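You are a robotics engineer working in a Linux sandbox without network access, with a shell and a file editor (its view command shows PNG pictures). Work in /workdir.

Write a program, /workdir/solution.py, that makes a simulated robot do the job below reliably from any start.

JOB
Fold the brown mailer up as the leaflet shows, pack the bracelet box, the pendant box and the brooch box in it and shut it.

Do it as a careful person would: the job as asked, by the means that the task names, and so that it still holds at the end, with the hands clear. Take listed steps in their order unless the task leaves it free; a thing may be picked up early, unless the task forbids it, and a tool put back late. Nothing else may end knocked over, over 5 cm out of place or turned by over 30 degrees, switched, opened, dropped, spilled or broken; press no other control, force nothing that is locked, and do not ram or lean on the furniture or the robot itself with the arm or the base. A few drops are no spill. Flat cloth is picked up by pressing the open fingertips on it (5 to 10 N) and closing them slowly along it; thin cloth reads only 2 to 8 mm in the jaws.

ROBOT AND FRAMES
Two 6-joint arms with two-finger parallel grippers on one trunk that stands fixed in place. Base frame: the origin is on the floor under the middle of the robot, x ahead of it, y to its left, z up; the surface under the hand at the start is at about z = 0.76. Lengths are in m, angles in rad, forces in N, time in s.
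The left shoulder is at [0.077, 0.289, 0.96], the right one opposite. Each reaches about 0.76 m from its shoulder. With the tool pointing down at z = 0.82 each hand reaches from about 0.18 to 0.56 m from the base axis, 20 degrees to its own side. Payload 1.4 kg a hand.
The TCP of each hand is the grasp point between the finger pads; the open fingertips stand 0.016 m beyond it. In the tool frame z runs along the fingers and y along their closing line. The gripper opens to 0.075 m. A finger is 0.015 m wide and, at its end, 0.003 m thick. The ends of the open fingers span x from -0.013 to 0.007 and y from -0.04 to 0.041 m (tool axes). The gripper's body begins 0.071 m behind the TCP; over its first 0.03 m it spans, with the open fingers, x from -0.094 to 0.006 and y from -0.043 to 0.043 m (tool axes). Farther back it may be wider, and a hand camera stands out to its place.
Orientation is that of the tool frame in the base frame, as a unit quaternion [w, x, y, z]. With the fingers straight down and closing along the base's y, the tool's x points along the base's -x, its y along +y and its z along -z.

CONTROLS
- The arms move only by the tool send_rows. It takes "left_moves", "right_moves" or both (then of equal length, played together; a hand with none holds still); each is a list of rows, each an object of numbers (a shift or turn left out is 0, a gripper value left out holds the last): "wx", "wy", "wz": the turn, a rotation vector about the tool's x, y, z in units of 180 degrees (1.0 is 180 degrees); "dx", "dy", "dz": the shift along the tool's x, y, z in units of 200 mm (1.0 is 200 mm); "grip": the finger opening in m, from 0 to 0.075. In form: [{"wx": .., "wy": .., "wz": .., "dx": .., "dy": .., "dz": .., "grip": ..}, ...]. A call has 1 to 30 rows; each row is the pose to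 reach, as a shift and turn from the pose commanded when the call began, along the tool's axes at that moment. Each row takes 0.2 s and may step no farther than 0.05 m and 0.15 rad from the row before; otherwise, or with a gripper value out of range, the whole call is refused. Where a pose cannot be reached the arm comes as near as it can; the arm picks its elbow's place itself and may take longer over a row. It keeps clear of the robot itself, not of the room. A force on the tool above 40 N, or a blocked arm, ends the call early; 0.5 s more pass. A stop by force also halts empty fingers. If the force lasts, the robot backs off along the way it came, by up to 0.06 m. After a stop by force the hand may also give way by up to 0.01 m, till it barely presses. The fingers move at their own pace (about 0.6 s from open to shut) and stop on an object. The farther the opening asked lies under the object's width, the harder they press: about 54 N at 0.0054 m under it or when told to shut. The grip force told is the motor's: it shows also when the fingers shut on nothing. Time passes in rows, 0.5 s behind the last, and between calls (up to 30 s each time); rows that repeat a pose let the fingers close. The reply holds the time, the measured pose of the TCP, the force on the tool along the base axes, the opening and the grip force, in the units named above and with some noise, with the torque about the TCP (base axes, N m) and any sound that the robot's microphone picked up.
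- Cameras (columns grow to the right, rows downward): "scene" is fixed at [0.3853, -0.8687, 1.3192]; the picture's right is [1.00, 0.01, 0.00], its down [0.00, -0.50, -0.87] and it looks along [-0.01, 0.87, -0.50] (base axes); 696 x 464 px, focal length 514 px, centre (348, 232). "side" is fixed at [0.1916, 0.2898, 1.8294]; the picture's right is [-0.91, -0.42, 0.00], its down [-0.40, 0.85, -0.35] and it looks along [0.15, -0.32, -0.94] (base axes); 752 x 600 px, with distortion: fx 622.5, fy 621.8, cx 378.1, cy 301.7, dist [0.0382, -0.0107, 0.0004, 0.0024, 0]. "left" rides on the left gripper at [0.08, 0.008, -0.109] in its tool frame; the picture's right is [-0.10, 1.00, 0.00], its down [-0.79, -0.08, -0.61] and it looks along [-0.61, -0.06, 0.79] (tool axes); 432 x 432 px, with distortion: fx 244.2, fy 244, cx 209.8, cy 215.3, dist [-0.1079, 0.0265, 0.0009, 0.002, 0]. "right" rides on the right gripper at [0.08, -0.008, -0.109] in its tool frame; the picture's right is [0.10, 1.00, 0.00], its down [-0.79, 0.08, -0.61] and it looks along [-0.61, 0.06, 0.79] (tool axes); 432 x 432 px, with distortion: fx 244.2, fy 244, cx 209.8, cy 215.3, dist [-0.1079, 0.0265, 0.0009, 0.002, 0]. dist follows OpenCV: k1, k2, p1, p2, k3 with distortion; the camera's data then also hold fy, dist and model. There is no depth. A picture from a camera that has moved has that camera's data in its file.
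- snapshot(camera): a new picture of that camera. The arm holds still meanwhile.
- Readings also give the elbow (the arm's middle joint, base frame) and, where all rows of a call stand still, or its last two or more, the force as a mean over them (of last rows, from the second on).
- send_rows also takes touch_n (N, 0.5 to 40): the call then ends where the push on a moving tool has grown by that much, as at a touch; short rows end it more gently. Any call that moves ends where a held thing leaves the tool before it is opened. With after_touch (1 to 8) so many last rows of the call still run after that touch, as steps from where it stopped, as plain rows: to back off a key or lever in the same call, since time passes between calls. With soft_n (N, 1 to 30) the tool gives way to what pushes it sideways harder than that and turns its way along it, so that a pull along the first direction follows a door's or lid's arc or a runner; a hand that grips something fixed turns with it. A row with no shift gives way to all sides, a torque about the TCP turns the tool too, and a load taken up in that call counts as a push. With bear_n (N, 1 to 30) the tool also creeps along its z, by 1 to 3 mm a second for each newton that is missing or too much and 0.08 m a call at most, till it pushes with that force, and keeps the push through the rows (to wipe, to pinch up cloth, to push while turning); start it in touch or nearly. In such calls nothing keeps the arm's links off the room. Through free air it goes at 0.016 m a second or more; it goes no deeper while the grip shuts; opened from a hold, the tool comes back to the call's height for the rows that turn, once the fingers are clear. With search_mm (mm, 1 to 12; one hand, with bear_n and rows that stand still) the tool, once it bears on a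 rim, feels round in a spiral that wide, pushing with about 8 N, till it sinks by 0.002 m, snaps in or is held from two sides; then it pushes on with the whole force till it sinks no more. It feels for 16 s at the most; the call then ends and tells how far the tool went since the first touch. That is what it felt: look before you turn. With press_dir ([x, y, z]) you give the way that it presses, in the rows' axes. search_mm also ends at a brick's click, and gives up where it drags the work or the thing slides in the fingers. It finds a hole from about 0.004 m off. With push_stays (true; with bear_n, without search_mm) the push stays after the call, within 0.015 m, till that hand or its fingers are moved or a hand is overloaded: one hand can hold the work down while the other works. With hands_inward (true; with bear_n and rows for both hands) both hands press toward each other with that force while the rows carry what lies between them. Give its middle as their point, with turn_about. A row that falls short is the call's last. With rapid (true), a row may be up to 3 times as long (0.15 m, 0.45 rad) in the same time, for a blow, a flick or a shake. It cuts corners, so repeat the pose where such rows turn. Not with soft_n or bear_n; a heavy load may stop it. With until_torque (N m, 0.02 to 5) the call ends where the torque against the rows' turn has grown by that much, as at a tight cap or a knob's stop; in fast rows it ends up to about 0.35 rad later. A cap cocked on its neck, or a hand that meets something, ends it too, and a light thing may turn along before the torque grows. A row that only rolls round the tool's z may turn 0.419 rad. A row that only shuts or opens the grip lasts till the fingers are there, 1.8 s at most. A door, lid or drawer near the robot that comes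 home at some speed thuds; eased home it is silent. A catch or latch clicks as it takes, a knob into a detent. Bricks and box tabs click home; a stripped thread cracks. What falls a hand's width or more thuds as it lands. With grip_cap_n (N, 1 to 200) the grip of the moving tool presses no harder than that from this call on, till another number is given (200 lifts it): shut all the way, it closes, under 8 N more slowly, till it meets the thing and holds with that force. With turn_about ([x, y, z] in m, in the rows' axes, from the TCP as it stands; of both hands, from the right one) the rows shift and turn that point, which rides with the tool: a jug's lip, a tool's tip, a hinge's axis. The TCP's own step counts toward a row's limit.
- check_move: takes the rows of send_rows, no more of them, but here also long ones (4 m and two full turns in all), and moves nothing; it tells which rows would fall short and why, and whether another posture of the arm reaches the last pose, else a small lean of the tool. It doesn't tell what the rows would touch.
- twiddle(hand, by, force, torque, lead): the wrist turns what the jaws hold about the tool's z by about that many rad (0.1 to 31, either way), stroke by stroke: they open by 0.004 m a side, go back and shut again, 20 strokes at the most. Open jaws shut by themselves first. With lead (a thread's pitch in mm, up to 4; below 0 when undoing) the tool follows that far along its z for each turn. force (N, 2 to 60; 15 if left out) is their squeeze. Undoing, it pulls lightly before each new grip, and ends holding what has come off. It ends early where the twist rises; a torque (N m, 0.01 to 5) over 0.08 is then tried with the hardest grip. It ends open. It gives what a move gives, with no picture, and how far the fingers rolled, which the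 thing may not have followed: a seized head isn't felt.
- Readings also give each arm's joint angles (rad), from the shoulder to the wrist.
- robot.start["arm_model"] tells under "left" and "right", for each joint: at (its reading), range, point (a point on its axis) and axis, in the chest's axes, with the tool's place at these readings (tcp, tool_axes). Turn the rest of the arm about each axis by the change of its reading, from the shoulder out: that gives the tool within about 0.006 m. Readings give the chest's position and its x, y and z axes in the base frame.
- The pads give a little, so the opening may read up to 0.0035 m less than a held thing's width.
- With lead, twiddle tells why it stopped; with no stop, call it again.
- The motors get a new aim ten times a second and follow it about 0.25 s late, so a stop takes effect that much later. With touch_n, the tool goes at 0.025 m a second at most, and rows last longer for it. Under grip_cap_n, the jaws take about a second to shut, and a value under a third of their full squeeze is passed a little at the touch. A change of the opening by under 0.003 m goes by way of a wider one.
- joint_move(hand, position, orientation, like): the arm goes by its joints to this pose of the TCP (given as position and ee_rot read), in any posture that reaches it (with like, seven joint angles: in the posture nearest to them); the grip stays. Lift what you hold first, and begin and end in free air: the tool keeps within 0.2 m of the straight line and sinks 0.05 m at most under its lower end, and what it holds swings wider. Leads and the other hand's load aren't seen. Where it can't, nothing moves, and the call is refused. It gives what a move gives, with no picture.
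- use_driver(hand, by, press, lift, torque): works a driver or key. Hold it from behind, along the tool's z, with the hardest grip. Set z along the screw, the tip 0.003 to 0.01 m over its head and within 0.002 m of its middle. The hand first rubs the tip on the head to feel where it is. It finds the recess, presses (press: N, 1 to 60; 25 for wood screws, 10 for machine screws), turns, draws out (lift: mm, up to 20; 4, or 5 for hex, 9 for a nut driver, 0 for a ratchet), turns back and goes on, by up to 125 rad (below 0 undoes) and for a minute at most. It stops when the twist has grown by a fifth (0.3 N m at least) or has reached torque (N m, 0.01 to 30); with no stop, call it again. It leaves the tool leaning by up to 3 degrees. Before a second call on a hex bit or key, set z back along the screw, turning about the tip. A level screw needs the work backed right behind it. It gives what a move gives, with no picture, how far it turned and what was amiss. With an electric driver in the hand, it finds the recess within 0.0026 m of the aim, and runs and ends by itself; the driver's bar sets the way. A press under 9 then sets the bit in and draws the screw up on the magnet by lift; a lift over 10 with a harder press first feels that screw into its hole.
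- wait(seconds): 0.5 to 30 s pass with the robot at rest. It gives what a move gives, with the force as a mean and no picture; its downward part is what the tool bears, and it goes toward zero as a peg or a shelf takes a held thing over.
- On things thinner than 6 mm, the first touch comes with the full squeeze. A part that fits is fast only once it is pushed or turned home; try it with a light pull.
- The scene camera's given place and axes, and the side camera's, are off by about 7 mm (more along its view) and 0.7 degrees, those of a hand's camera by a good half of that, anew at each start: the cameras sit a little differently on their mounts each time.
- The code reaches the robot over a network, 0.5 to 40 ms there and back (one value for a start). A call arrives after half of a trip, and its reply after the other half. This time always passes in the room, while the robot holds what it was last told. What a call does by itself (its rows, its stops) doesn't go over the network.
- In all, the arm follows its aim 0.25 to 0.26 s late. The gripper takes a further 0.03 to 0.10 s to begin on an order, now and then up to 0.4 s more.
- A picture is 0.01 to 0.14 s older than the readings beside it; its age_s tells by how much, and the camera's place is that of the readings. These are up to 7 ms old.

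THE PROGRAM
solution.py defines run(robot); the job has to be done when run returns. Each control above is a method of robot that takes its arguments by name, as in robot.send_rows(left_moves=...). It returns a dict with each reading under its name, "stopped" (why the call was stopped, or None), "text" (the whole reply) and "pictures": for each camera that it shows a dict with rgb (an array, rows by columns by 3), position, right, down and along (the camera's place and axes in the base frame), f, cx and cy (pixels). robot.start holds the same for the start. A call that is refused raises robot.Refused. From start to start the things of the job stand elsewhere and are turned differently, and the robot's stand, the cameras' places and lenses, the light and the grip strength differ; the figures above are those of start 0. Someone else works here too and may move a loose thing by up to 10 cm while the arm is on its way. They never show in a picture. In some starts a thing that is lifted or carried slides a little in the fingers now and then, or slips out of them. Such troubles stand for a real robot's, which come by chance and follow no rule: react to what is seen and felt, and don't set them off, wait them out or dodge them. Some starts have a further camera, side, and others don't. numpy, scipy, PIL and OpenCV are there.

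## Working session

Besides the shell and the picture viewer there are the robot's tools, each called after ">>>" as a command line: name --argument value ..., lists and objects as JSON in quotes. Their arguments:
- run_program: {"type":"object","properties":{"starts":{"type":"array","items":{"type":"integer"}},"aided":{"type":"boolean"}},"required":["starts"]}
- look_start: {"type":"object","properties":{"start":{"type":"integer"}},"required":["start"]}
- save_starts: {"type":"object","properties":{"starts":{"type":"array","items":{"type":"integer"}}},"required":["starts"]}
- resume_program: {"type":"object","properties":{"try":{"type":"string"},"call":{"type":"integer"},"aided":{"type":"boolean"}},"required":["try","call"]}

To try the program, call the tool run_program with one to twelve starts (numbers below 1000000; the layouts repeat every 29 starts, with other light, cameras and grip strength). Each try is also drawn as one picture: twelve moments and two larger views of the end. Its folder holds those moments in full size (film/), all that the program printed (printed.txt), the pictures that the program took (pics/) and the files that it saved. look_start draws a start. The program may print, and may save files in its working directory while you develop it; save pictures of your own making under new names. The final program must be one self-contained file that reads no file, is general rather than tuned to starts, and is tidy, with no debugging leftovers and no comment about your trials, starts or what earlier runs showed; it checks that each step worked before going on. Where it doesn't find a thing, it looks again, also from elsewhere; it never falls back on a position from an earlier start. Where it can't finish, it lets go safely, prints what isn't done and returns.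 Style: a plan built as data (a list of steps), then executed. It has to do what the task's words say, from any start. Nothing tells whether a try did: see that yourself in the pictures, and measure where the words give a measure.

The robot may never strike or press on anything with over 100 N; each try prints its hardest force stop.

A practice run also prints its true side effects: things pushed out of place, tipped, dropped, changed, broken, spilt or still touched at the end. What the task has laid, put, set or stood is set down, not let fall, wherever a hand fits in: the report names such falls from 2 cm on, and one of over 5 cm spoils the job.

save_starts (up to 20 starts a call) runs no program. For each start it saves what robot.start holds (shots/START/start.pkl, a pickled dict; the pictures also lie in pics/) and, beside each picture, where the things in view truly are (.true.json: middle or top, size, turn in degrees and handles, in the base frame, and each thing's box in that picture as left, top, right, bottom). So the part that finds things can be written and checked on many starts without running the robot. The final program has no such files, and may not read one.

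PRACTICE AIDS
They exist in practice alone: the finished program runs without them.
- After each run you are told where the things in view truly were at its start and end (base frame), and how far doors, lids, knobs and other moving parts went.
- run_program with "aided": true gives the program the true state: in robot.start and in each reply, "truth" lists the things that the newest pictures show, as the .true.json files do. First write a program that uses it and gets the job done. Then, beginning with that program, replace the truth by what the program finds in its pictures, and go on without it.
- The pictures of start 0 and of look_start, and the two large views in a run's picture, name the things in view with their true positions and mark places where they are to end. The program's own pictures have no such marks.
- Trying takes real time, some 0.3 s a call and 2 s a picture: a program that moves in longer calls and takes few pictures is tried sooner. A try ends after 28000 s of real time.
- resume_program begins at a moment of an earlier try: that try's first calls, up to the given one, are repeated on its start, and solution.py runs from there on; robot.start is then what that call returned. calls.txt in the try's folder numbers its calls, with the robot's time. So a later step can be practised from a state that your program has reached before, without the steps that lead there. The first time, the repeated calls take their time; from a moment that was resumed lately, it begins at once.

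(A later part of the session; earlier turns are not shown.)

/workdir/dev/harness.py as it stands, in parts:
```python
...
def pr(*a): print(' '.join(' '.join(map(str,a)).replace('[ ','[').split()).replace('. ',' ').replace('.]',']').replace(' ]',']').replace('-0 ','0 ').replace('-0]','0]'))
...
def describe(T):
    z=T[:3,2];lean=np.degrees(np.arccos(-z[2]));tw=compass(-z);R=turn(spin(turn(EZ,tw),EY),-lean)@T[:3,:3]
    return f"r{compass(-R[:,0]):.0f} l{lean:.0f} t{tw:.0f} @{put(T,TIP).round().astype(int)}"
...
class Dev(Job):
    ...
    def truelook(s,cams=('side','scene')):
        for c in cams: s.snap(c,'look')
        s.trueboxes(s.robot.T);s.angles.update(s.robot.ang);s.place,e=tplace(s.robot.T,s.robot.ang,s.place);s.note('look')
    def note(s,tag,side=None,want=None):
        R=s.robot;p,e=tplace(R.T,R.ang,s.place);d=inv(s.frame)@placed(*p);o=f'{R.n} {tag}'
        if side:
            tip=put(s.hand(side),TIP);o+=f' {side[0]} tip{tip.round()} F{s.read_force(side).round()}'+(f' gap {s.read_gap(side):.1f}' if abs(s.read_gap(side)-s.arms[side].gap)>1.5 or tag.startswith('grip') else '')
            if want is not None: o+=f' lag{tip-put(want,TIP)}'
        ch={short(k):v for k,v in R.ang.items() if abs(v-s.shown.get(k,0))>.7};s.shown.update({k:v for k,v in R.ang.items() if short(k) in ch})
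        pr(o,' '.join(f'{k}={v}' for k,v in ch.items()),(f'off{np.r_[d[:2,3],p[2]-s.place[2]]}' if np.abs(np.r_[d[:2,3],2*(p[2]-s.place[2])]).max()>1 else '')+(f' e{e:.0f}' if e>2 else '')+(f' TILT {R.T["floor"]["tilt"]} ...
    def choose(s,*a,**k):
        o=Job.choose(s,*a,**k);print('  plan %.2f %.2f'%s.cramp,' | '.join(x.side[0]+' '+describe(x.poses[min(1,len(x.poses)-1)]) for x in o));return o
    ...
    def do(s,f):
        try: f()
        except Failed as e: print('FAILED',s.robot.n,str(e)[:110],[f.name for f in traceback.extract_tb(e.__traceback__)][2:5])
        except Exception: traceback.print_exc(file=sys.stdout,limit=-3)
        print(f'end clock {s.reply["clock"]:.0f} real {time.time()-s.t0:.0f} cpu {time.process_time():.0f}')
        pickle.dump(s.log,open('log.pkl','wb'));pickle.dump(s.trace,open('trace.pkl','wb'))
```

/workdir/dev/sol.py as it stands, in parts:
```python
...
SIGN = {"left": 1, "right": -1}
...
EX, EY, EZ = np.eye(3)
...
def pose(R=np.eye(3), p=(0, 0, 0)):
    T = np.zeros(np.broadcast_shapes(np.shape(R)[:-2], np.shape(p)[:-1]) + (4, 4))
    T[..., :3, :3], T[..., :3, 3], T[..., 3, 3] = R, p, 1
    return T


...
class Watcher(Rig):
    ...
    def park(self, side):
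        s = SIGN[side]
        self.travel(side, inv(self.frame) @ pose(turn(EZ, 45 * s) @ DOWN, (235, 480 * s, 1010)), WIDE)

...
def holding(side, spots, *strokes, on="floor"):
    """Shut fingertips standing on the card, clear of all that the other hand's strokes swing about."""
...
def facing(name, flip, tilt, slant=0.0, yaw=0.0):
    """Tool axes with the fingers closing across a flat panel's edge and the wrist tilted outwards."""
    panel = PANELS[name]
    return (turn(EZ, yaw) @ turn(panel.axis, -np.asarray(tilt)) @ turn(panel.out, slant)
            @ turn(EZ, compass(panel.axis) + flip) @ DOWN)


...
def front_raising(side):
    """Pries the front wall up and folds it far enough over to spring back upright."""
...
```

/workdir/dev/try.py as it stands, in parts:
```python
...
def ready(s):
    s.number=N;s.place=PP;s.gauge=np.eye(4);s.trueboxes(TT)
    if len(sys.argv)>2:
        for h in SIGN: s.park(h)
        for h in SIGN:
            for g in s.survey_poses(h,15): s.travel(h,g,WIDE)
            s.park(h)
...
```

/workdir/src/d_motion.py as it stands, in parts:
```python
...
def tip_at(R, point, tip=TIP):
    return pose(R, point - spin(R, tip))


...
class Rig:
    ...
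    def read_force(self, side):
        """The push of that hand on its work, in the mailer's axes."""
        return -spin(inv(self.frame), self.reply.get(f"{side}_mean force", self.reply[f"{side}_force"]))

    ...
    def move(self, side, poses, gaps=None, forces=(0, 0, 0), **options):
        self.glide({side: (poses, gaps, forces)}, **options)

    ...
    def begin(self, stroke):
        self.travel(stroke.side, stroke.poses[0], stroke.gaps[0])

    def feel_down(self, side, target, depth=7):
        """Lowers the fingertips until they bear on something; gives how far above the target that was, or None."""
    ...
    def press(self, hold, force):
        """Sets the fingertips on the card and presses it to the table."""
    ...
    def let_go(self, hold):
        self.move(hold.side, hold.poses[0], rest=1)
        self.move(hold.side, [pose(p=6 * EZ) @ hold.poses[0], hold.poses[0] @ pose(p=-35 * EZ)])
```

```bash
cd /workdir; cat > solution.py <<'E'
import sys; sys.path.insert(0,'/workdir/dev')
from harness import *
def run(robot):
    j=Dev(robot)
    def f():
        j.ready()
        for h in SIGN: j.park(h)
        j.truelook(('scene',))
        side='left';name='front wall';pry=front_raising(side)
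        hold,pry=j.choose(holding('right',[(30,-20)],pry),pry)
        j.press(hold,28);j.begin(pry);out=[]
        flip=0 if pry.poses[1][:3,0]@facing(name,0,8)[:,0]>0 else 180
        def at(r,z,t=6,slant=0,cx=0):
            R=facing(name,flip,t,slant);c=np.array([-cx*np.sign(facing(name,flip,t,20)[2,0]),np.sign(-R[0,1])*25,16]);return tip_at(R,np.array([-66.5-r,40+cx,z]),c)
        A=lambda:j.robot.ang.get(name,0)
        for mode,push in [(m,p) for p in (4.5,7,3) for m in ('rock','catch','steps','rock2')]:
            try:
                j.move(side,at(76,12),50);h=j.feel_down(side,at(76,0),9);o=[]
                def contact():
                    j.move(side,[at(76,h),at(70,h),at(70,h)],forces=[-1.5*EZ,2.5*EX-2*EZ,(push+1)*EX-2*EZ],speed=20);o.extend([A(),j.read_force(side).round()])
                contact()
                if mode=='steps':
                    for z in (3,6,8,10,12): j.move(side,at(70,h+z),forces=push*EX,speed=20);o.append(A())
                    e=(0,0)
                elif mode=='catch':
                    j.move(side,at(70,h+5),forces=push*EX,speed=20);o.append(A());j.move(side,[at(76,h+5),at(76,h)],speed=20);o.append(A());contact();e=(0,0)
                elif mode=='rock':
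                    j.move(side,[at(70,h+1,6,0,6.5),at(70,h+1,6,12,6.5),at(70,h+1,6,25,6.5)],forces=push*EX,speed=20);o.append(A());e=(25,6.5)
                else:
                    j.move(side,[at(70,h+3,6,0,6.5),at(70,h+3,14,12,6.5),at(70,h+3,22,25,6.5)],forces=push*EX,speed=40);o.append(A());e=(25,6.5)
                j.move(side,at(69,h+13-e[1]/2,24,*e),forces=push*EX,speed=30,rest=3)
                pr(mode,push,round(h,1),*o,'->',A(),j.read_force(side).round())
                j.move(side,[at(70,h+12,24,*e),at(80,h+14),at(80,h+22),at(62,h+14),at(62,h),at(62,h+12)])
            except Failed as e: print('F',e);j.move(side,pry.poses[0])
        j.note('end');j.move(side,pry.poses[0]);j.let_go(hold)
    j.do(f)
E
python3 dev/try.py 5 | tail -3; python3 - <<'E'
import sys;sys.path.insert(0,'dev')
from harness import *
print(describe(pose(facing('front wall',0,6,25))))
E
```

```text
rock2 3 0 0 [4 0 -2] 0 -> 0 [3 0 0]
end clock 169 real 1 cpu 2
 robot time 169
r89 l26 t103 @[  1  -9 -13]
```

>>> run_program --starts '[5,7,11]' --aided true

```text
start 5: the program ran to its end; ended at 211 s after 135 calls; force stops 0; side effects: none; picture: runs/034_start5/film.png
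truly, at the start (base frame, m): brown mailer middle [0.383, 0.129, 0.761], turned -98.0 degrees; bracelet box middle [0.332, -0.202, 0.769], turned 156.0 degrees; brown mailer inside top [0.387, 0.128, 0.763], turned -98.0 degrees; pendant box middle [0.534, -0.173, 0.769], turned -10.0 degrees; brooch box middle [0.64, -0.115, 0.769], turned -15.0 degrees; brown mailer right front ear middle [0.264, 0.009, 0.761], turned to -0.0 degrees (shut 90.0, open 0.0); brown mailer front wall middle [0.282, 0.143, 0.761], turned to 0.0 degrees (shut 90.0, open 0.0); brown mailer right outer wall middle [0.363, -0.014, 0.761], turned to 0.0 degrees (shut 90.0, open 0.0); brown mailer right wall top middle [0.357, -0.052, 0.761], turned to 0.0 degrees (shut 90.0, open 0.0); brown mailer right inner wall middle [0.352, -0.09, 0.761], turned to 0.0 degrees (shut 90.0, open 0.0); brown mailer left front ear middle [0.302, 0.277, 0.761], turned to -0.0 degrees (shut 90.0, open 0.0); brown mailer right back ear middle [0.464, -0.019, 0.761], turned to 0.0 degrees (shut 90.0, open 0.0); brown mailer back wall middle [0.484, 0.115, 0.761], turned to -0.0 degrees (shut 90.0, open 0.0); brown mailer left outer wall middle [0.403, 0.272, 0.761], turned to 0.0 degrees (shut 90.0, open 0.0); brown mailer left wall top middle [0.408, 0.31, 0.761], turned to 0.0 degrees (shut 90.0, open 0.0); brown mailer left back ear middle [0.501, 0.249, 0.761], turned to 0.0 degrees (shut 90.0, open 0.0)
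truly, at the end (base frame, m): brown mailer middle [0.383, 0.129, 0.761], turned -98.0 degrees; bracelet box middle [0.332, -0.202, 0.769], turned 156.0 degrees; brown mailer inside top [0.387, 0.129, 0.763], turned -98.0 degrees; pendant box middle [0.534, -0.173, 0.769], turned -10.0 degrees; brooch box middle [0.64, -0.115, 0.769], turned -15.0 degrees; brown mailer front wall middle [0.283, 0.144, 0.762], turned to 0.7 degrees (shut 90.0, open 0.0); brown mailer back wall middle [0.484, 0.115, 0.762], turned to 0.0 degrees (shut 90.0, open 0.0); brown mailer left front ear middle [0.303, 0.277, 0.762], turned to 0.0 degrees (shut 90.0, open 0.0); brown mailer right outer wall middle [0.363, -0.013, 0.762], turned to 0.0 degrees (shut 90.0, open 0.0); brown mailer right back ear middle [0.464, -0.019, 0.762], turned to 0.0 degrees (shut 90.0, open 0.0); brown mailer right wall top middle [0.357, -0.052, 0.762], turned to -0.0 degrees (shut 90.0, open 0.0); brown mailer left outer wall middle [0.404, 0.272, 0.762], turned to 0.0 degrees (shut 90.0, open 0.0); brown mailer right front ear middle [0.264, 0.01, 0.762], turned to 0.0 degrees (shut 90.0, open 0.0); brown mailer lid middle [0.584, 0.1, 0.762], turned to -0.0 degrees (shut 90.0, open 0.0); brown mailer right inner wall middle [0.352, -0.09, 0.762], turned to -0.0 degrees (shut 90.0, open 0.0); brown mailer right lid wing middle [0.567, -0.022, 0.762], turned to 0.0 degrees (shut 90.0, open 0.0)
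truly, parts that move: brown mailer right front ear turns from 90 (shut) to 0 (open) degrees: -0 at the start, -0 to -0 on the way, 0 at the end; brown mailer front wall turns from 90 (shut) to 0 (open) degrees: 0 at the start, 0 to 12.6 on the way, 0.7 at the end; brown mailer right outer wall turns from 90 (shut) to 0 (open) degrees: 0 at the start, 0 to 0 on the way, 0 at the end; brown mailer right wall top turns from 90 (shut) to 0 (open) degrees: 0 at the start, 0 to 0 on the way, -0 at the end; brown mailer right inner wall turns from 90 (shut) to 0 (open) degrees: 0 at the start, 0 to 0 on the way, -0 at the end; brown mailer left front ear turns from 90 (shut) to 0 (open) degrees: -0 at the start, -0 to -0 on the way, 0 at the end; brown mailer right back ear turns from 90 (shut) to 0 (open) degrees: 0 at the start, 0 to 0 on the way, 0 at the end; brown mailer back wall turns from 90 (shut) to 0 (open) degrees: -0 at the start, -0 to -0 on the way, 0 at the end

start 7: the program ran to its end; ended at 217 s after 141 calls; force stops 0; side effects: none; picture: runs/034_start7/film.png
truly, at the start (base frame, m): brown mailer middle [0.423, 0.034, 0.761], turned -109.0 degrees; bracelet box middle [0.39, -0.381, 0.769], turned -99.0 degrees; brown mailer inside top [0.427, 0.033, 0.763], turned -109.0 degrees; pendant box middle [0.591, -0.266, 0.769], turned 63.0 degrees; brooch box middle [0.476, -0.246, 0.769], turned 68.0 degrees; brown mailer front wall middle [0.327, 0.067, 0.761], turned to 0.0 degrees (shut 90.0, open 0.0); brown mailer right front ear middle [0.285, -0.062, 0.761], turned to -0.0 degrees (shut 90.0, open 0.0); brown mailer right outer wall middle [0.378, -0.102, 0.761], turned to 0.0 degrees (shut 90.0, open 0.0);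 brown mailer right wall top middle [0.365, -0.139, 0.761], turned to 0.0 degrees (shut 90.0, open 0.0); brown mailer left front ear middle [0.371, 0.194, 0.761], turned to -0.0 degrees (shut 90.0, open 0.0); brown mailer right inner wall middle [0.353, -0.175, 0.761], turned to 0.0 degrees (shut 90.0, open 0.0); brown mailer left outer wall middle [0.469, 0.171, 0.761], turned to 0.0 degrees (shut 90.0, open 0.0); brown mailer back wall middle [0.52, 0.002, 0.761], turned to -0.0 degrees (shut 90.0, open 0.0); brown mailer right back ear middle [0.476, -0.126, 0.761], turned to 0.0 degrees (shut 90.0, open 0.0); brown mailer left wall top middle [0.481, 0.208, 0.761], turned to 0.0 degrees (shut 90.0, open 0.0); brown mailer left back ear middle [0.562, 0.13, 0.761], turned to 0.0 degrees (shut 90.0, open 0.0)
truly, at the end (base frame, m): brown mailer middle [0.425, 0.034, 0.761], turned -109.0 degrees; bracelet box middle [0.39, -0.381, 0.769], turned -99.0 degrees; brown mailer inside top [0.429, 0.033, 0.763], turned -109.0 degrees; pendant box middle [0.591, -0.266, 0.769], turned 63.0 degrees; brooch box middle [0.476, -0.246, 0.769], turned 68.0 degrees; brown mailer front wall middle [0.329, 0.068, 0.762], turned to 1.2 degrees (shut 90.0, open 0.0); brown mailer back wall middle [0.522, 0.001, 0.762], turned to 0.0 degrees (shut 90.0, open 0.0); brown mailer left front ear middle [0.374, 0.195, 0.762], turned to -0.0 degrees (shut 90.0, open 0.0); brown mailer right outer wall middle [0.378, -0.102, 0.762], turned to 0.0 degrees (shut 90.0, open 0.0); brown mailer right back ear middle [0.476, -0.126, 0.762], turned to 0.0 degrees (shut 90.0, open 0.0); brown mailer right wall top middle [0.365, -0.138, 0.762], turned to -0.0 degrees (shut 90.0, open 0.0);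 brown mailer right front ear middle [0.286, -0.06, 0.762], turned to -0.0 degrees (shut 90.0, open 0.0); brown mailer left outer wall middle [0.472, 0.17, 0.762], turned to 0.1 degrees (shut 90.0, open 0.0); brown mailer lid middle [0.616, -0.032, 0.762], turned to -0.0 degrees (shut 90.0, open 0.0); brown mailer left back ear middle [0.565, 0.129, 0.762], turned to 0.0 degrees (shut 90.0, open 0.0); brown mailer right inner wall middle [0.352, -0.174, 0.762], turned to -0.0 degrees (shut 90.0, open 0.0)
truly, parts that move: brown mailer front wall turns from 90 (shut) to 0 (open) degrees: 0 at the start, 0 to 11.3 on the way, 1.2 at the end; brown mailer right front ear turns from 90 (shut) to 0 (open) degrees: -0 at the start, -0 to -0 on the way, -0 at the end; brown mailer right outer wall turns from 90 (shut) to 0 (open) degrees: 0 at the start, 0 to 0 on the way, 0 at the end; brown mailer right wall top turns from 90 (shut) to 0 (open) degrees: 0 at the start, 0 to 0 on the way, -0 at the end; brown mailer left front ear turns from 90 (shut) to 0 (open) degrees: -0 at the start, -0 to -0 on the way, -0 at the end; brown mailer right inner wall turns from 90 (shut) to 0 (open) degrees: 0 at the start, 0 to 0 on the way, -0 at the end; brown mailer left outer wall turns from 90 (shut) to 0 (open) degrees: 0 at the start, 0 to 0.2 on the way, 0.1 at the end; brown mailer back wall turns from 90 (shut) to 0 (open) degrees: -0 at the start, -0 to -0 on the way, 0 at the end

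start 11: the program ran to its end; ended at 203 s after 131 calls; force stops 0; side effects: none; picture: runs/034_start11/film.png
truly, at the start (base frame, m): brown mailer middle [0.388, 0.13, 0.761], turned -93.0 degrees; bracelet box middle [0.313, -0.217, 0.769], turned -14.0 degrees; brown mailer inside top [0.392, 0.13, 0.763], turned -93.0 degrees; pendant box middle [0.56, -0.208, 0.769], turned 164.0 degrees; brooch box middle [0.514, -0.111, 0.769], turned 17.0 degrees; brown mailer front wall middle [0.287, 0.135, 0.761], turned to 0.0 degrees (shut 90.0, open 0.0); brown mailer right front ear middle [0.281, 0.0, 0.761], turned to -0.0 degrees (shut 90.0, open 0.0); brown mailer left front ear middle [0.294, 0.27, 0.761], turned to -0.0 degrees (shut 90.0, open 0.0); brown mailer right outer wall middle [0.381, -0.014, 0.761], turned to 0.0 degrees (shut 90.0, open 0.0); brown mailer left outer wall middle [0.395, 0.274, 0.761], turned to 0.0 degrees (shut 90.0, open 0.0); earbud case lid middle [0.385, -0.629, 0.788], turned to -0.0 degrees (shut 0.0, open 105.0); brown mailer back wall middle [0.49, 0.125, 0.761], turned to -0.0 degrees (shut 90.0, open 0.0); phone middle [0.368, -0.623, 0.765], turned -144.0 degrees; brown mailer right wall top middle [0.38, -0.052, 0.761], turned to 0.0 degrees (shut 90.0, open 0.0); earbud case middle [0.385, -0.63, 0.776], turned -105.0 degrees; brown mailer left wall top middle [0.397, 0.313, 0.761], turned to 0.0 degrees (shut 90.0, open 0.0)
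truly, at the end (base frame, m): brown mailer middle [0.389, 0.13, 0.761], turned -93.0 degrees; bracelet box middle [0.313, -0.217, 0.769], turned -14.0 degrees; brown mailer inside top [0.393, 0.13, 0.763], turned -93.0 degrees; pendant box middle [0.56, -0.208, 0.769], turned 164.0 degrees; brooch box middle [0.514, -0.111, 0.769], turned 17.0 degrees; brown mailer front wall middle [0.287, 0.136, 0.762], turned to 0.0 degrees (shut 90.0, open 0.0); brown mailer back wall middle [0.491, 0.125, 0.762], turned to 0.0 degrees (shut 90.0, open 0.0); brown mailer left front ear middle [0.295, 0.27, 0.762], turned to 0.0 degrees (shut 90.0, open 0.0); brown mailer right outer wall middle [0.382, -0.013, 0.762], turned to 0.0 degrees (shut 90.0, open 0.0); brown mailer right back ear middle [0.483, -0.009, 0.762], turned to 0.0 degrees (shut 90.0, open 0.0); brown mailer right wall top middle [0.38, -0.052, 0.762], turned to -0.0 degrees (shut 90.0, open 0.0); brown mailer right front ear middle [0.281, 0.001, 0.762], turned to 0.0 degrees (shut 90.0, open 0.0); brown mailer left outer wall middle [0.396, 0.274, 0.762], turned to 0.0 degrees (shut 90.0, open 0.0); brown mailer lid middle [0.591, 0.12, 0.762], turned to -0.0 degrees (shut 90.0, open 0.0); brown mailer right inner wall middle [0.378, -0.09, 0.762], turned to -0.0 degrees (shut 90.0, open 0.0); brown mailer right lid wing middle [0.586, -0.003, 0.762], turned to 0.0 degrees (shut 90.0, open 0.0)
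truly, parts that move: brown mailer front wall turns from 90 (shut) to 0 (open) degrees: 0 at the start, 0 to 11.3 on the way, 0 at the end; brown mailer right front ear turns from 90 (shut) to 0 (open) degrees: -0 at the start, -0 to -0 on the way, 0 at the end; brown mailer left front ear turns from 90 (shut) to 0 (open) degrees: -0 at the start, -0 to -0 on the way, 0 at the end; brown mailer right outer wall turns from 90 (shut) to 0 (open) degrees: 0 at the start, 0 to 0 on the way, 0 at the end; brown mailer left outer wall turns from 90 (shut) to 0 (open) degrees: 0 at the start, 0 to 0.1 on the way, 0 at the end; earbud case lid turns from 0 (shut) to 105 (open) degrees: -0 at the start, -0 to -0 on the way, -0 at the end; brown mailer back wall turns from 90 (shut) to 0 (open) degrees: -0 at the start, -0 to -0 on the way, 0 at the end; brown mailer right wall top turns from 90 (shut) to 0 (open) degrees: 0 at the start, 0 to 0 on the way, -0 at the end
```

```bash
cd /workdir; cat > dev/outs.sh <<'E'
n=$(ls /workdir/runs | tail -1 | cut -c1-3); for d in /workdir/runs/${n}_*; do echo "#### $(basename $d)"; grep -E "${1:-.}" $d/out.txt | cut -c1-${2:-150}; done; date
E
sh dev/outs.sh
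```

```text
#### 034_start11
3 look
  plan 0.29 0.45 r r45 l28 t-80 @[ 30 -20   4] | l r-90 l8 t-180 @[-123   43    3]
rock 4.5 -1.3 -0.0 [4 1 -4] 1.5 -> 0.6 [0 0 0]
catch 4.5 -1.9 0.6 [4 0 0] 3.8 1.1 1.0 [4 1 -5] -> 11.2 [1 0 3]
steps 4.5 -1.4 -0.0 [4 0 -5] 1.5 3.9 0.7 0.7 0.7 -> 0.7 [0 0 0]
rock2 4.5 -1.5 0.6 [3 1 -4] 4.6 -> 10.2 [2 0 3]
rock 7 -1.4 0.2 [7 -1 1] 1.7 -> 9.6 [4 1 2]
catch 7 -1.4 0.0 [9 -1 -3] 3.1 1.0 1.0 [6 0 -3] -> 11.3 [4 -1 3]
steps 7 -1.5 -0.0 [7 0 -4] 1.6 3.3 5.5 6.9 8.5 -> 0.0 [0 0 0]
rock2 7 -1.3 0.0 [6 -1 0] 0.6 -> 0.6 [-1 0 0]
rock 3 -1.5 0.1 [6 0 -6] 0.8 -> 1.1 [-1 0 0]
catch 3 -1.6 0.0 [6 0 -6] 1.6 1.3 1.3 [5 -1 -6] -> 0.3 [-1 0 0]
steps 3 -1.5 0.3 [5 0 -6] 0.6 1.4 1.2 1.2 1.2 -> 1.2 [0 0 0]
rock2 3 -1.4 0.0 [6 0 -6] -0.0 -> 0.0 [-1 0 0]
128 end off[1 0 0]
end clock 203 real 414 cpu 2
#### 034_start5
3 look
  plan 0.24 0.40 r r45 l28 t-80 @[ 30 -20   4] | l r-90 l8 t-180 @[-123   43    3]
rock 4.5 -1.1 -0.0 [6 0 -4] 1.6 -> 7.5 [3 0 1]
catch 4.5 -0.5 0.1 [5 -1 0] 3.4 1.0 0.4 [6 -2 -2] -> 10.6 [3 0 2]
steps 4.5 -0.3 -0.0 [5 0 -3] 2.2 4.2 0.8 0.8 0.8 -> 0.8 [0 1 0]
rock2 4.5 -0.8 0.7 [5 2 -7] 5.4 -> 10.2 [2 0 3]
rock 7 -0.5 0.1 [8 -1 1] 2.4 -> 9.7 [5 0 2]
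catch 7 -0.9 0.5 [7 -1 1] 4.3 1.1 1.0 [8 0 2] -> 12.6 [4 0 3]
steps 7 -0.7 0.0 [7 1 -2] 2.3 4.5 5.6 6.8 8.8 -> 0.0 [-1 0 0]
rock2 7 -0.5 0.8 [8 -1 1] 2.9 -> 0.2 [1 0 1]
rock 3 -0.8 0.3 [4 -1 0] 1.8 -> 1.0 [-1 0 0]
catch 3 -0.6 0.0 [3 1 -4] 4.5 1.0 1.0 [5 0 1] -> -0.0 [0 0 1]
steps 3 -1.0 -0.0 [4 0 -5] 1.3 3.5 0.7 0.7 0.7 -> 0.7 [0 0 0]
rock2 3 -0.3 0.1 [4 1 -4] 0.7 -> 0.7 [0 0 1]
132 end
end clock 211 real 430 cpu 2
#### 034_start7
3 look
  plan 0.00 0.05 r r45 l15 t-100 @[ 30 -20   3] | l r90 l8 t-180 @[-123   37    3]
rock 4.5 -1.3 -0.0 [4 -1 -4] 0.6 -> 0.9 [-1 0 1]
catch 4.5 -1.7 0.1 [4 0 -2] 2.6 1.2 1.0 [6 0 -1] -> 11.3 [2 0 3]
steps 4.5 -1.4 0.0 [5 -1 0] 2.0 3.9 5.5 0.3 0.3 -> 0.3 [0 0 0]
rock2 4.5 -1.2 0.0 [4 -1 -1] 1.1 -> 0.7 [-1 0 0]
rock 7 -1.3 0.4 [8 0 1] 3.4 -> 9.9 [4 2 2]
catch 7 -1.4 0.1 [6 -1 1] 3.5 0.8 0.3 [5 1 -2] -> 11.3 [4 0 3]
steps 7 -1.0 0.2 [7 0 1] 1.9 3.9 4.7 7.3 8.7 -> -0.0 [0 0 0]
rock2 7 -1.4 0.0 [6 0 0] 0.7 -> 0.7 [0 0 1]
rock 3 -1.4 0.3 [3 0 -3] 1.7 -> 1.2 [0 0 0]
catch 3 -1.1 0.8 [2 -1 -2] 4.2 1.0 0.6 [4 0 0] -> 0.4 [-1 0 0]
steps 3 -1.3 0.0 [3 -1 0] 1.3 1.0 1.0 1.0 1.0 -> 1.0 [0 0 0]
rock2 3 -1.2 0.6 [4 0 -2] 1.2 -> 1.2 [0 0 0]
138 end fw=1.2 off[1.6 0.7 -0.5]
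end clock 217 real 438 cpu 2
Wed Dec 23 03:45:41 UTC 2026
```

```bash
cd /workdir; ls; wc -l src/* dev/*.py dev/*.sh; cat src/a_geom.py src/b_card.py
```

```text
dev
pics
runs
shots
solution.py
src
start0
tmp
   199 src/a_geom.py
    86 src/b_card.py
   305 src/c_vision.py
   316 src/d_motion.py
    83 src/e_look.py
   140 src/f_strokes.py
   152 src/g_job.py
    34 dev/calfit.py
    36 dev/calfit2.py
    45 dev/common.py
    50 dev/dry.py
    33 dev/exp1.py
    35 dev/fitcol.py
    60 dev/flat0.py
    87 dev/harness.py
    71 dev/kin.py
    14 dev/maps.py
    16 dev/mkcal.py
   167 dev/rig0.py
    15 dev/show.py
  1281 dev/sol.py
    16 dev/t_cal.py
    24 dev/t_col.py
    12 dev/t_find.py
    30 dev/tips.py
    38 dev/try.py
     1 dev/build.sh
     1 dev/last.sh
     1 dev/outs.sh
  3348 total
"""Folds the brown mailer, packs the three jewellery boxes in it and shuts it.

Lengths are in mm, forces in N, joint angles in rad and all other angles in degrees.
The mailer's frame has its origin under the middle of its floor, X towards the lid and Y to the left.
"""
from dataclasses import dataclass, field, replace

import cv2
import numpy as np
from scipy.optimize import least_squares
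from scipy.spatial.transform import Rotation

TABLE = 760.0
SIGN = {"left": 1, "right": -1}
OTHER = {"left": "right", "right": "left"}
EX, EY, EZ = np.eye(3)


class Failed(Exception):
    """A step could not be done."""


# ---------------------------------------------------------------- geometry

def rot(vector):
    vector = np.array(vector, float)
    return Rotation.from_rotvec(vector.reshape(-1, 3)).as_matrix().reshape(vector.shape + (3,))


def turn(axis, degrees):
    return rot(np.radians(degrees)[..., None] * axis)


def rotvec(R):
    return Rotation.from_matrix(R.reshape(-1, 3, 3)).as_rotvec().reshape(R.shape[:-1])


def spin(R, vector):
    return np.einsum("...ab,...b->...a", R[..., :3, :3], vector)


def pose(R=np.eye(3), p=(0, 0, 0)):
    T = np.zeros(np.broadcast_shapes(np.shape(R)[:-2], np.shape(p)[:-1]) + (4, 4))
    T[..., :3, :3], T[..., :3, 3], T[..., 3, 3] = R, p, 1
    return T


def inv(T):
    R = np.swapaxes(T[..., :3, :3], -1, -2)
    return pose(R, -spin(R, T[..., :3, 3]))


def put(T, points):
    return spin(T, points) + T[..., :3, 3]


def about(axis, point, degrees):
    R = turn(axis, degrees)
    return pose(R, point - spin(R, point))


def between(first, last, share):
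    """Tool axes part of the way from the first to the last."""
    return first @ rot(rotvec(np.swapaxes(first, -1, -2) @ last) * np.asarray(share)[..., None])


def nudge(six):
    return pose(rot(six[..., :3]), six[..., 3:6])


def placed(x, y, heading):
    return pose(turn(EZ, heading), np.stack(np.broadcast_arrays(x, y, TABLE), -1))


def norm(vectors):
    return np.linalg.norm(vectors, axis=-1)


def unit(vectors):
    return vectors / np.maximum(norm(vectors), 1e-9)[..., None]


def box_distance(points, low, high):
    beyond = np.maximum(np.subtract(low, points), np.subtract(points, high))
    return norm(np.maximum(beyond, 0)) + np.minimum(beyond.max(-1), 0)


# ---------------------------------------------------------------- the arms

JOINT_POINTS = np.array([[0, 0, 0], [20, 0, 0], [20, 0, 264], [265, 0, 324], [339, 0, 324], [339, 0, 324.0]])
JOINT_AXES = np.array([EZ, EY, EY, EY, EZ, EX])
JOINT_LOW = np.array([-2.58, -1.535, -1.535, -1.535, -1.535, -2.059])
JOINT_HIGH = np.array([2.58, 2.059, 1.483, 1.535, 1.535, 2.059])
JOINT_STIFFNESS = np.array([250, 330, 330, 14, 15, 12.0])  # N m / rad
TCP_AT_ZERO = pose([[0, 0, 1], [0, 1, 0], [-1, 0, 0]], (505.3, 0, 280))
LINK_MASSES = [(1, 1.47, (20, 0, 130)), (2, 0.98, (140, 0, 318)), (3, 0.47, (320, 0, 378)),
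               (4, 0.40, (375, 0, 328)), (5, 0.70, (420, 0, 324))]
DOWN = np.diag([-1.0, 1, -1])
TIP = np.array([3, 0, 16.0])
WIDE = 75.0

# How a real arm differs from its readings: joint offsets, camera mount, arm mount, sag under load.
TRIM_MEAN = np.r_[0, .012, 0, 0, 0, 0, [0] * 6, 0, -.024, 0, 0, 0, -3, 0, .0008, .0005, .008, .015, 0]
TRIM_SPREAD = np.r_[.01, .012, .01, .05, .03, .05, [.005] * 3, [4] * 3, .004, .01, 0, 15, 5, 4,
                    0, .0003, .0003, .004, .002, 0]

# Balls (x, y, z, radius) that cover one shut finger, the rest of the hand and the arm's links.
FINGER_BALLS = np.array([(3, 1, 13, 3), (2, 1.5, 1, 3.5), (-5, 1.5, 0, 3.5), (2, 2, -14, 4), (-13, 2, -15, 4),
                         (0, 4, -30, 6), (-19, 4, -31, 6), (-2, 7, -45, 8), (-26, 6, -46, 8),
                         (-4, 10, -62, 10), (-36, 9, -62, 10), (-4, 10, -80, 11)])
HAND_BALLS = np.array([(x, y, -84, 13) for x in (-7, -44, -81) for y in (-30, 0, 30)]
                      + [(-44, 0, z, 34) for z in (-122, -165)]
                      + [(86, 0, -120, 18), (52, 0, -126, 9), (18, 0, -126, 10)], float)
LINK_BALLS = [(3, (339, 0, 390), 38), (3, (300, 0, 355), 38), (3, (265, 0, 324), 40),
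              (2, (205, 0, 324), 30), (2, (150, 0, 324), 30), (2, (95, 0, 324), 32), (2, (25, 0, 280), 50)]
BALL_RADII = np.r_[np.repeat(FINGER_BALLS[:, 3], 2), HAND_BALLS[:, 3], [b[2] for b in LINK_BALLS]]
FINGER_ENDS, FINGERS = 10, 2 * len(FINGER_BALLS)


class Arm:
    """One arm: its kinematics, its calibration and what it was last told."""

    def __init__(self, side):
        self.side = side
        self.base = np.array([60, 300 * SIGN[side], 960.0])
        self.trim = TRIM_MEAN.copy()
        self.camera = self.aim = self.pose = self.force = None
        self.gap = WIDE

    def links(self, q):
        steps = about(JOINT_AXES, JOINT_POINTS, np.degrees(q))
        frames = [pose(p=self.base)]
        for j in range(6):
            frames.append(frames[-1] @ steps[..., j, :, :])
        return np.stack(frames[1:], -3)

    def fk(self, q):
        return self.links(q)[..., 5, :, :] @ TCP_AT_ZERO

    def ik(self, T):
        """Joint angles for a TCP pose; beyond the arm's length the elbow comes out past its limit."""
        x, y, z = (T[..., :3, i] for i in range(3))
        wrist = T[..., :3, 3] - 166.3 * z - 44 * x - self.base
        swing = np.arctan2(wrist[..., 1], wrist[..., 0])
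        c, s = np.cos(swing), np.sin(swing)
        bend = np.arcsin(np.clip(c * z[..., 1] - s * z[..., 0], -1, 1))
        pitch = np.arctan2(-c * z[..., 0] - s * z[..., 1], -z[..., 2]) + np.pi / 2
        out = np.hypot(wrist[..., 0], wrist[..., 1]) - 20 - 74 * np.cos(pitch)
        up = wrist[..., 2] + 74 * np.sin(pitch)
        a, b, d = 264, np.hypot(245, 60), np.hypot(out, up)
        shoulder = np.arctan2(out, up) - np.arccos(np.clip((a * a + d * d - b * b) / (2 * a * d), -1, 1))
        elbow = np.arctan2(245, -60) - np.arccos(np.clip((a * a + b * b - d * d) / (2 * a * b), -1, 1))
        elbow = elbow - 0.1 * np.clip(d - (a + b - 2), 0, 5)
        before = rot(swing[..., None] * EZ) @ rot(pitch[..., None] * EY) @ rot(bend[..., None] * EZ)
        across = spin(np.swapaxes(before, -1, -2), y)
        roll = np.arctan2(across[..., 2], across[..., 1])
        return np.stack([swing, shoulder, elbow, pitch - shoulder - elbow, bend, roll], -1)

    @staticmethod
    def torques(frames, point, force):
        lever = point[..., None, :] - put(frames, JOINT_POINTS)
        return (np.cross(spin(frames, JOINT_AXES), lever) * np.asarray(force)[..., None, :]).sum(-1) / 1000

    def weight(self, frames):
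        return sum(self.torques(frames, put(frames[..., k, :, :], centre), -9.81 * mass * EZ) * (np.arange(6) <= k)
                   for k, mass, centre in LINK_MASSES)

    def mount(self, trim):
        return pose(p=self.base) @ nudge(trim[12:18]) @ pose(p=-self.base)

    def true(self, q, trim=None):
        """Where the unloaded TCP really is at these motor angles."""
        trim = self.trim if trim is None else trim
        return self.mount(trim) @ self.fk(q + trim[:6] + trim[18:] * self.weight(self.links(q)))

    def eye(self, q, trim=None):
        trim = self.trim if trim is None else trim
        return self.true(q, trim) @ self.camera @ nudge(trim[6:12])

    def motor(self, T, force=(0, 0, 0)):
        """Motor angles that bring the real TCP to T while the fingertips push with that force."""
        q = self.ik(inv(self.mount(self.trim)) @ T)
        frames = self.links(q)
        load = self.torques(frames, put(T, TIP), force)
        return q - self.trim[:6] - self.trim[18:] * (self.weight(frames) - load) + load / JOINT_STIFFNESS

    def balls(self, T, gap):
        both = np.tile([1, -1], len(FINGER_BALLS))
        local = np.zeros(np.shape(gap) + (FINGERS + len(HAND_BALLS), 3))
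        local[...] = np.r_[np.repeat(FINGER_BALLS[:, :3], 2, 0), HAND_BALLS[:, :3]]
        local[..., :FINGERS, 1] = (local[..., :FINGERS, 1] + np.asarray(gap)[..., None] / 2) * both
        frames = self.links(self.ik(T))[..., [b[0] for b in LINK_BALLS], :, :]
        return np.concatenate([put(T[..., None, :, :], local), put(frames, [b[1] for b in LINK_BALLS])], -2)


def joint_room(q):
    return np.minimum(q - JOINT_LOW, JOINT_HIGH - q).min(-1)


# ---------------------------------------------------------------- the mailer

CARD = 2.8


@dataclass
class Panel:
    """A flat piece of the blank; `out` points away from its crease, which lies `crease` from the origin."""
    parent: str
    out: np.ndarray
    crease: float
    outline: np.ndarray

    def __post_init__(self):
        corners = np.array(self.outline, float)
        if cv2.contourArea(corners.astype("f"), oriented=True) < 0:
            corners = corners[::-1]
        self.outline = np.c_[corners, np.full(len(corners), CARD / 2)]
        self.normals = unit(np.cross(np.roll(self.outline, -1, 0) - self.outline, EZ))
        self.offsets = (self.normals * self.outline).sum(1)
        self.axis = np.cross(self.out, EZ)
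        self.pivot = self.out * self.crease + EZ * CARD / 2
        self.length = (self.outline @ self.out).max() - self.crease

    def fold(self, degrees):
        return about(self.axis, self.pivot, degrees)

    def point(self, radius, along):
        """A point of the flat blank, `radius` from the crease and at the coordinate `along` beside it."""
        return self.pivot + self.out * np.asarray(radius, float)[..., None] + np.abs(self.axis) * along

    def outside(self, points):
        return (points @ self.normals.T - self.offsets).max(-1)


def cut_panels():
    def both_sides(half):
        return half + [(x, -y) for x, y in half[::-1]]

    def both_ends(half):
        return half + [(-x, y) for x, y in half[::-1]]

    panels = {
        "floor": Panel(None, EX, 0, both_sides([(-66.5, 108.3), (66.5, 108.3)])),
        "front wall": Panel("floor", -EX, 66.5, both_sides([(-137.3, 105), (-66.5, 105)])),
        "back wall": Panel("floor", EX, 66.5, both_sides([(66.5, 105), (137.2, 105)])),
        "lid": Panel("back wall", EX, 137.2, both_sides([(137.2, 96.5), (267, 96.5)])),
        "tuck flap": Panel("lid", EX, 267, both_sides([(267, 92), (311, 92), (321, 89), (328, 82), (331, 72)])),
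    }
    ear = np.array([(69, 105), (135.8, 105), (133.5, 141), (120, 166.5), (70, 166.5)])
    wing = [(140, 96.5), (146, 116), (158, 133), (175, 147), (196, 158.5), (239, 158.5), (260, 96.5)]
    for side, s in SIGN.items():
        for name, parent, crease, outline in (
                ("front ear", "front wall", 105, ear * (-1, 1)),
                ("back ear", "back wall", 105, ear),
                ("outer wall", "floor", 108.3, both_ends([(67.7, 108.3), (67.7, 179.3)])),
                ("wall top", f"{side} outer wall", 179.3, both_ends([(64, 179.3), (64, 186.1)])),
                ("inner wall", f"{side} wall top", 186.1, both_ends([(64, 186.1), (60.7, 254.5)])),
                ("lid wing", "lid", 96.5, wing)):
            panels[f"{side} {name}"] = Panel(parent, EY * s, crease, np.multiply(outline, (1, s)))
    return panels


PANELS = cut_panels()


def panel_frames(angles):
    """For each panel, the pose that takes points of the flat blank to the folded mailer."""
    frames = {None: np.eye(4)}
    for name, panel in PANELS.items():
        frames[name] = frames[panel.parent] @ panel.fold(angles.get(name, 0.0))
    return frames


def card_distance(points, angles, skip=()):
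    """Distance from points (..., moments, balls, 3) to the card; an angle may differ from moment to moment."""
    nearest = np.inf
    frames = panel_frames(angles)
    for name, panel in PANELS.items():
        if name not in skip:
            back = inv(frames[name])
            local = points @ np.swapaxes(back[..., :3, :3], -1, -2) + back[..., None, :3, 3]
            nearest = np.minimum(nearest, np.hypot(np.maximum(panel.outside(local), 0), local[..., 2] - CARD / 2))
    return nearest - CARD / 2
```

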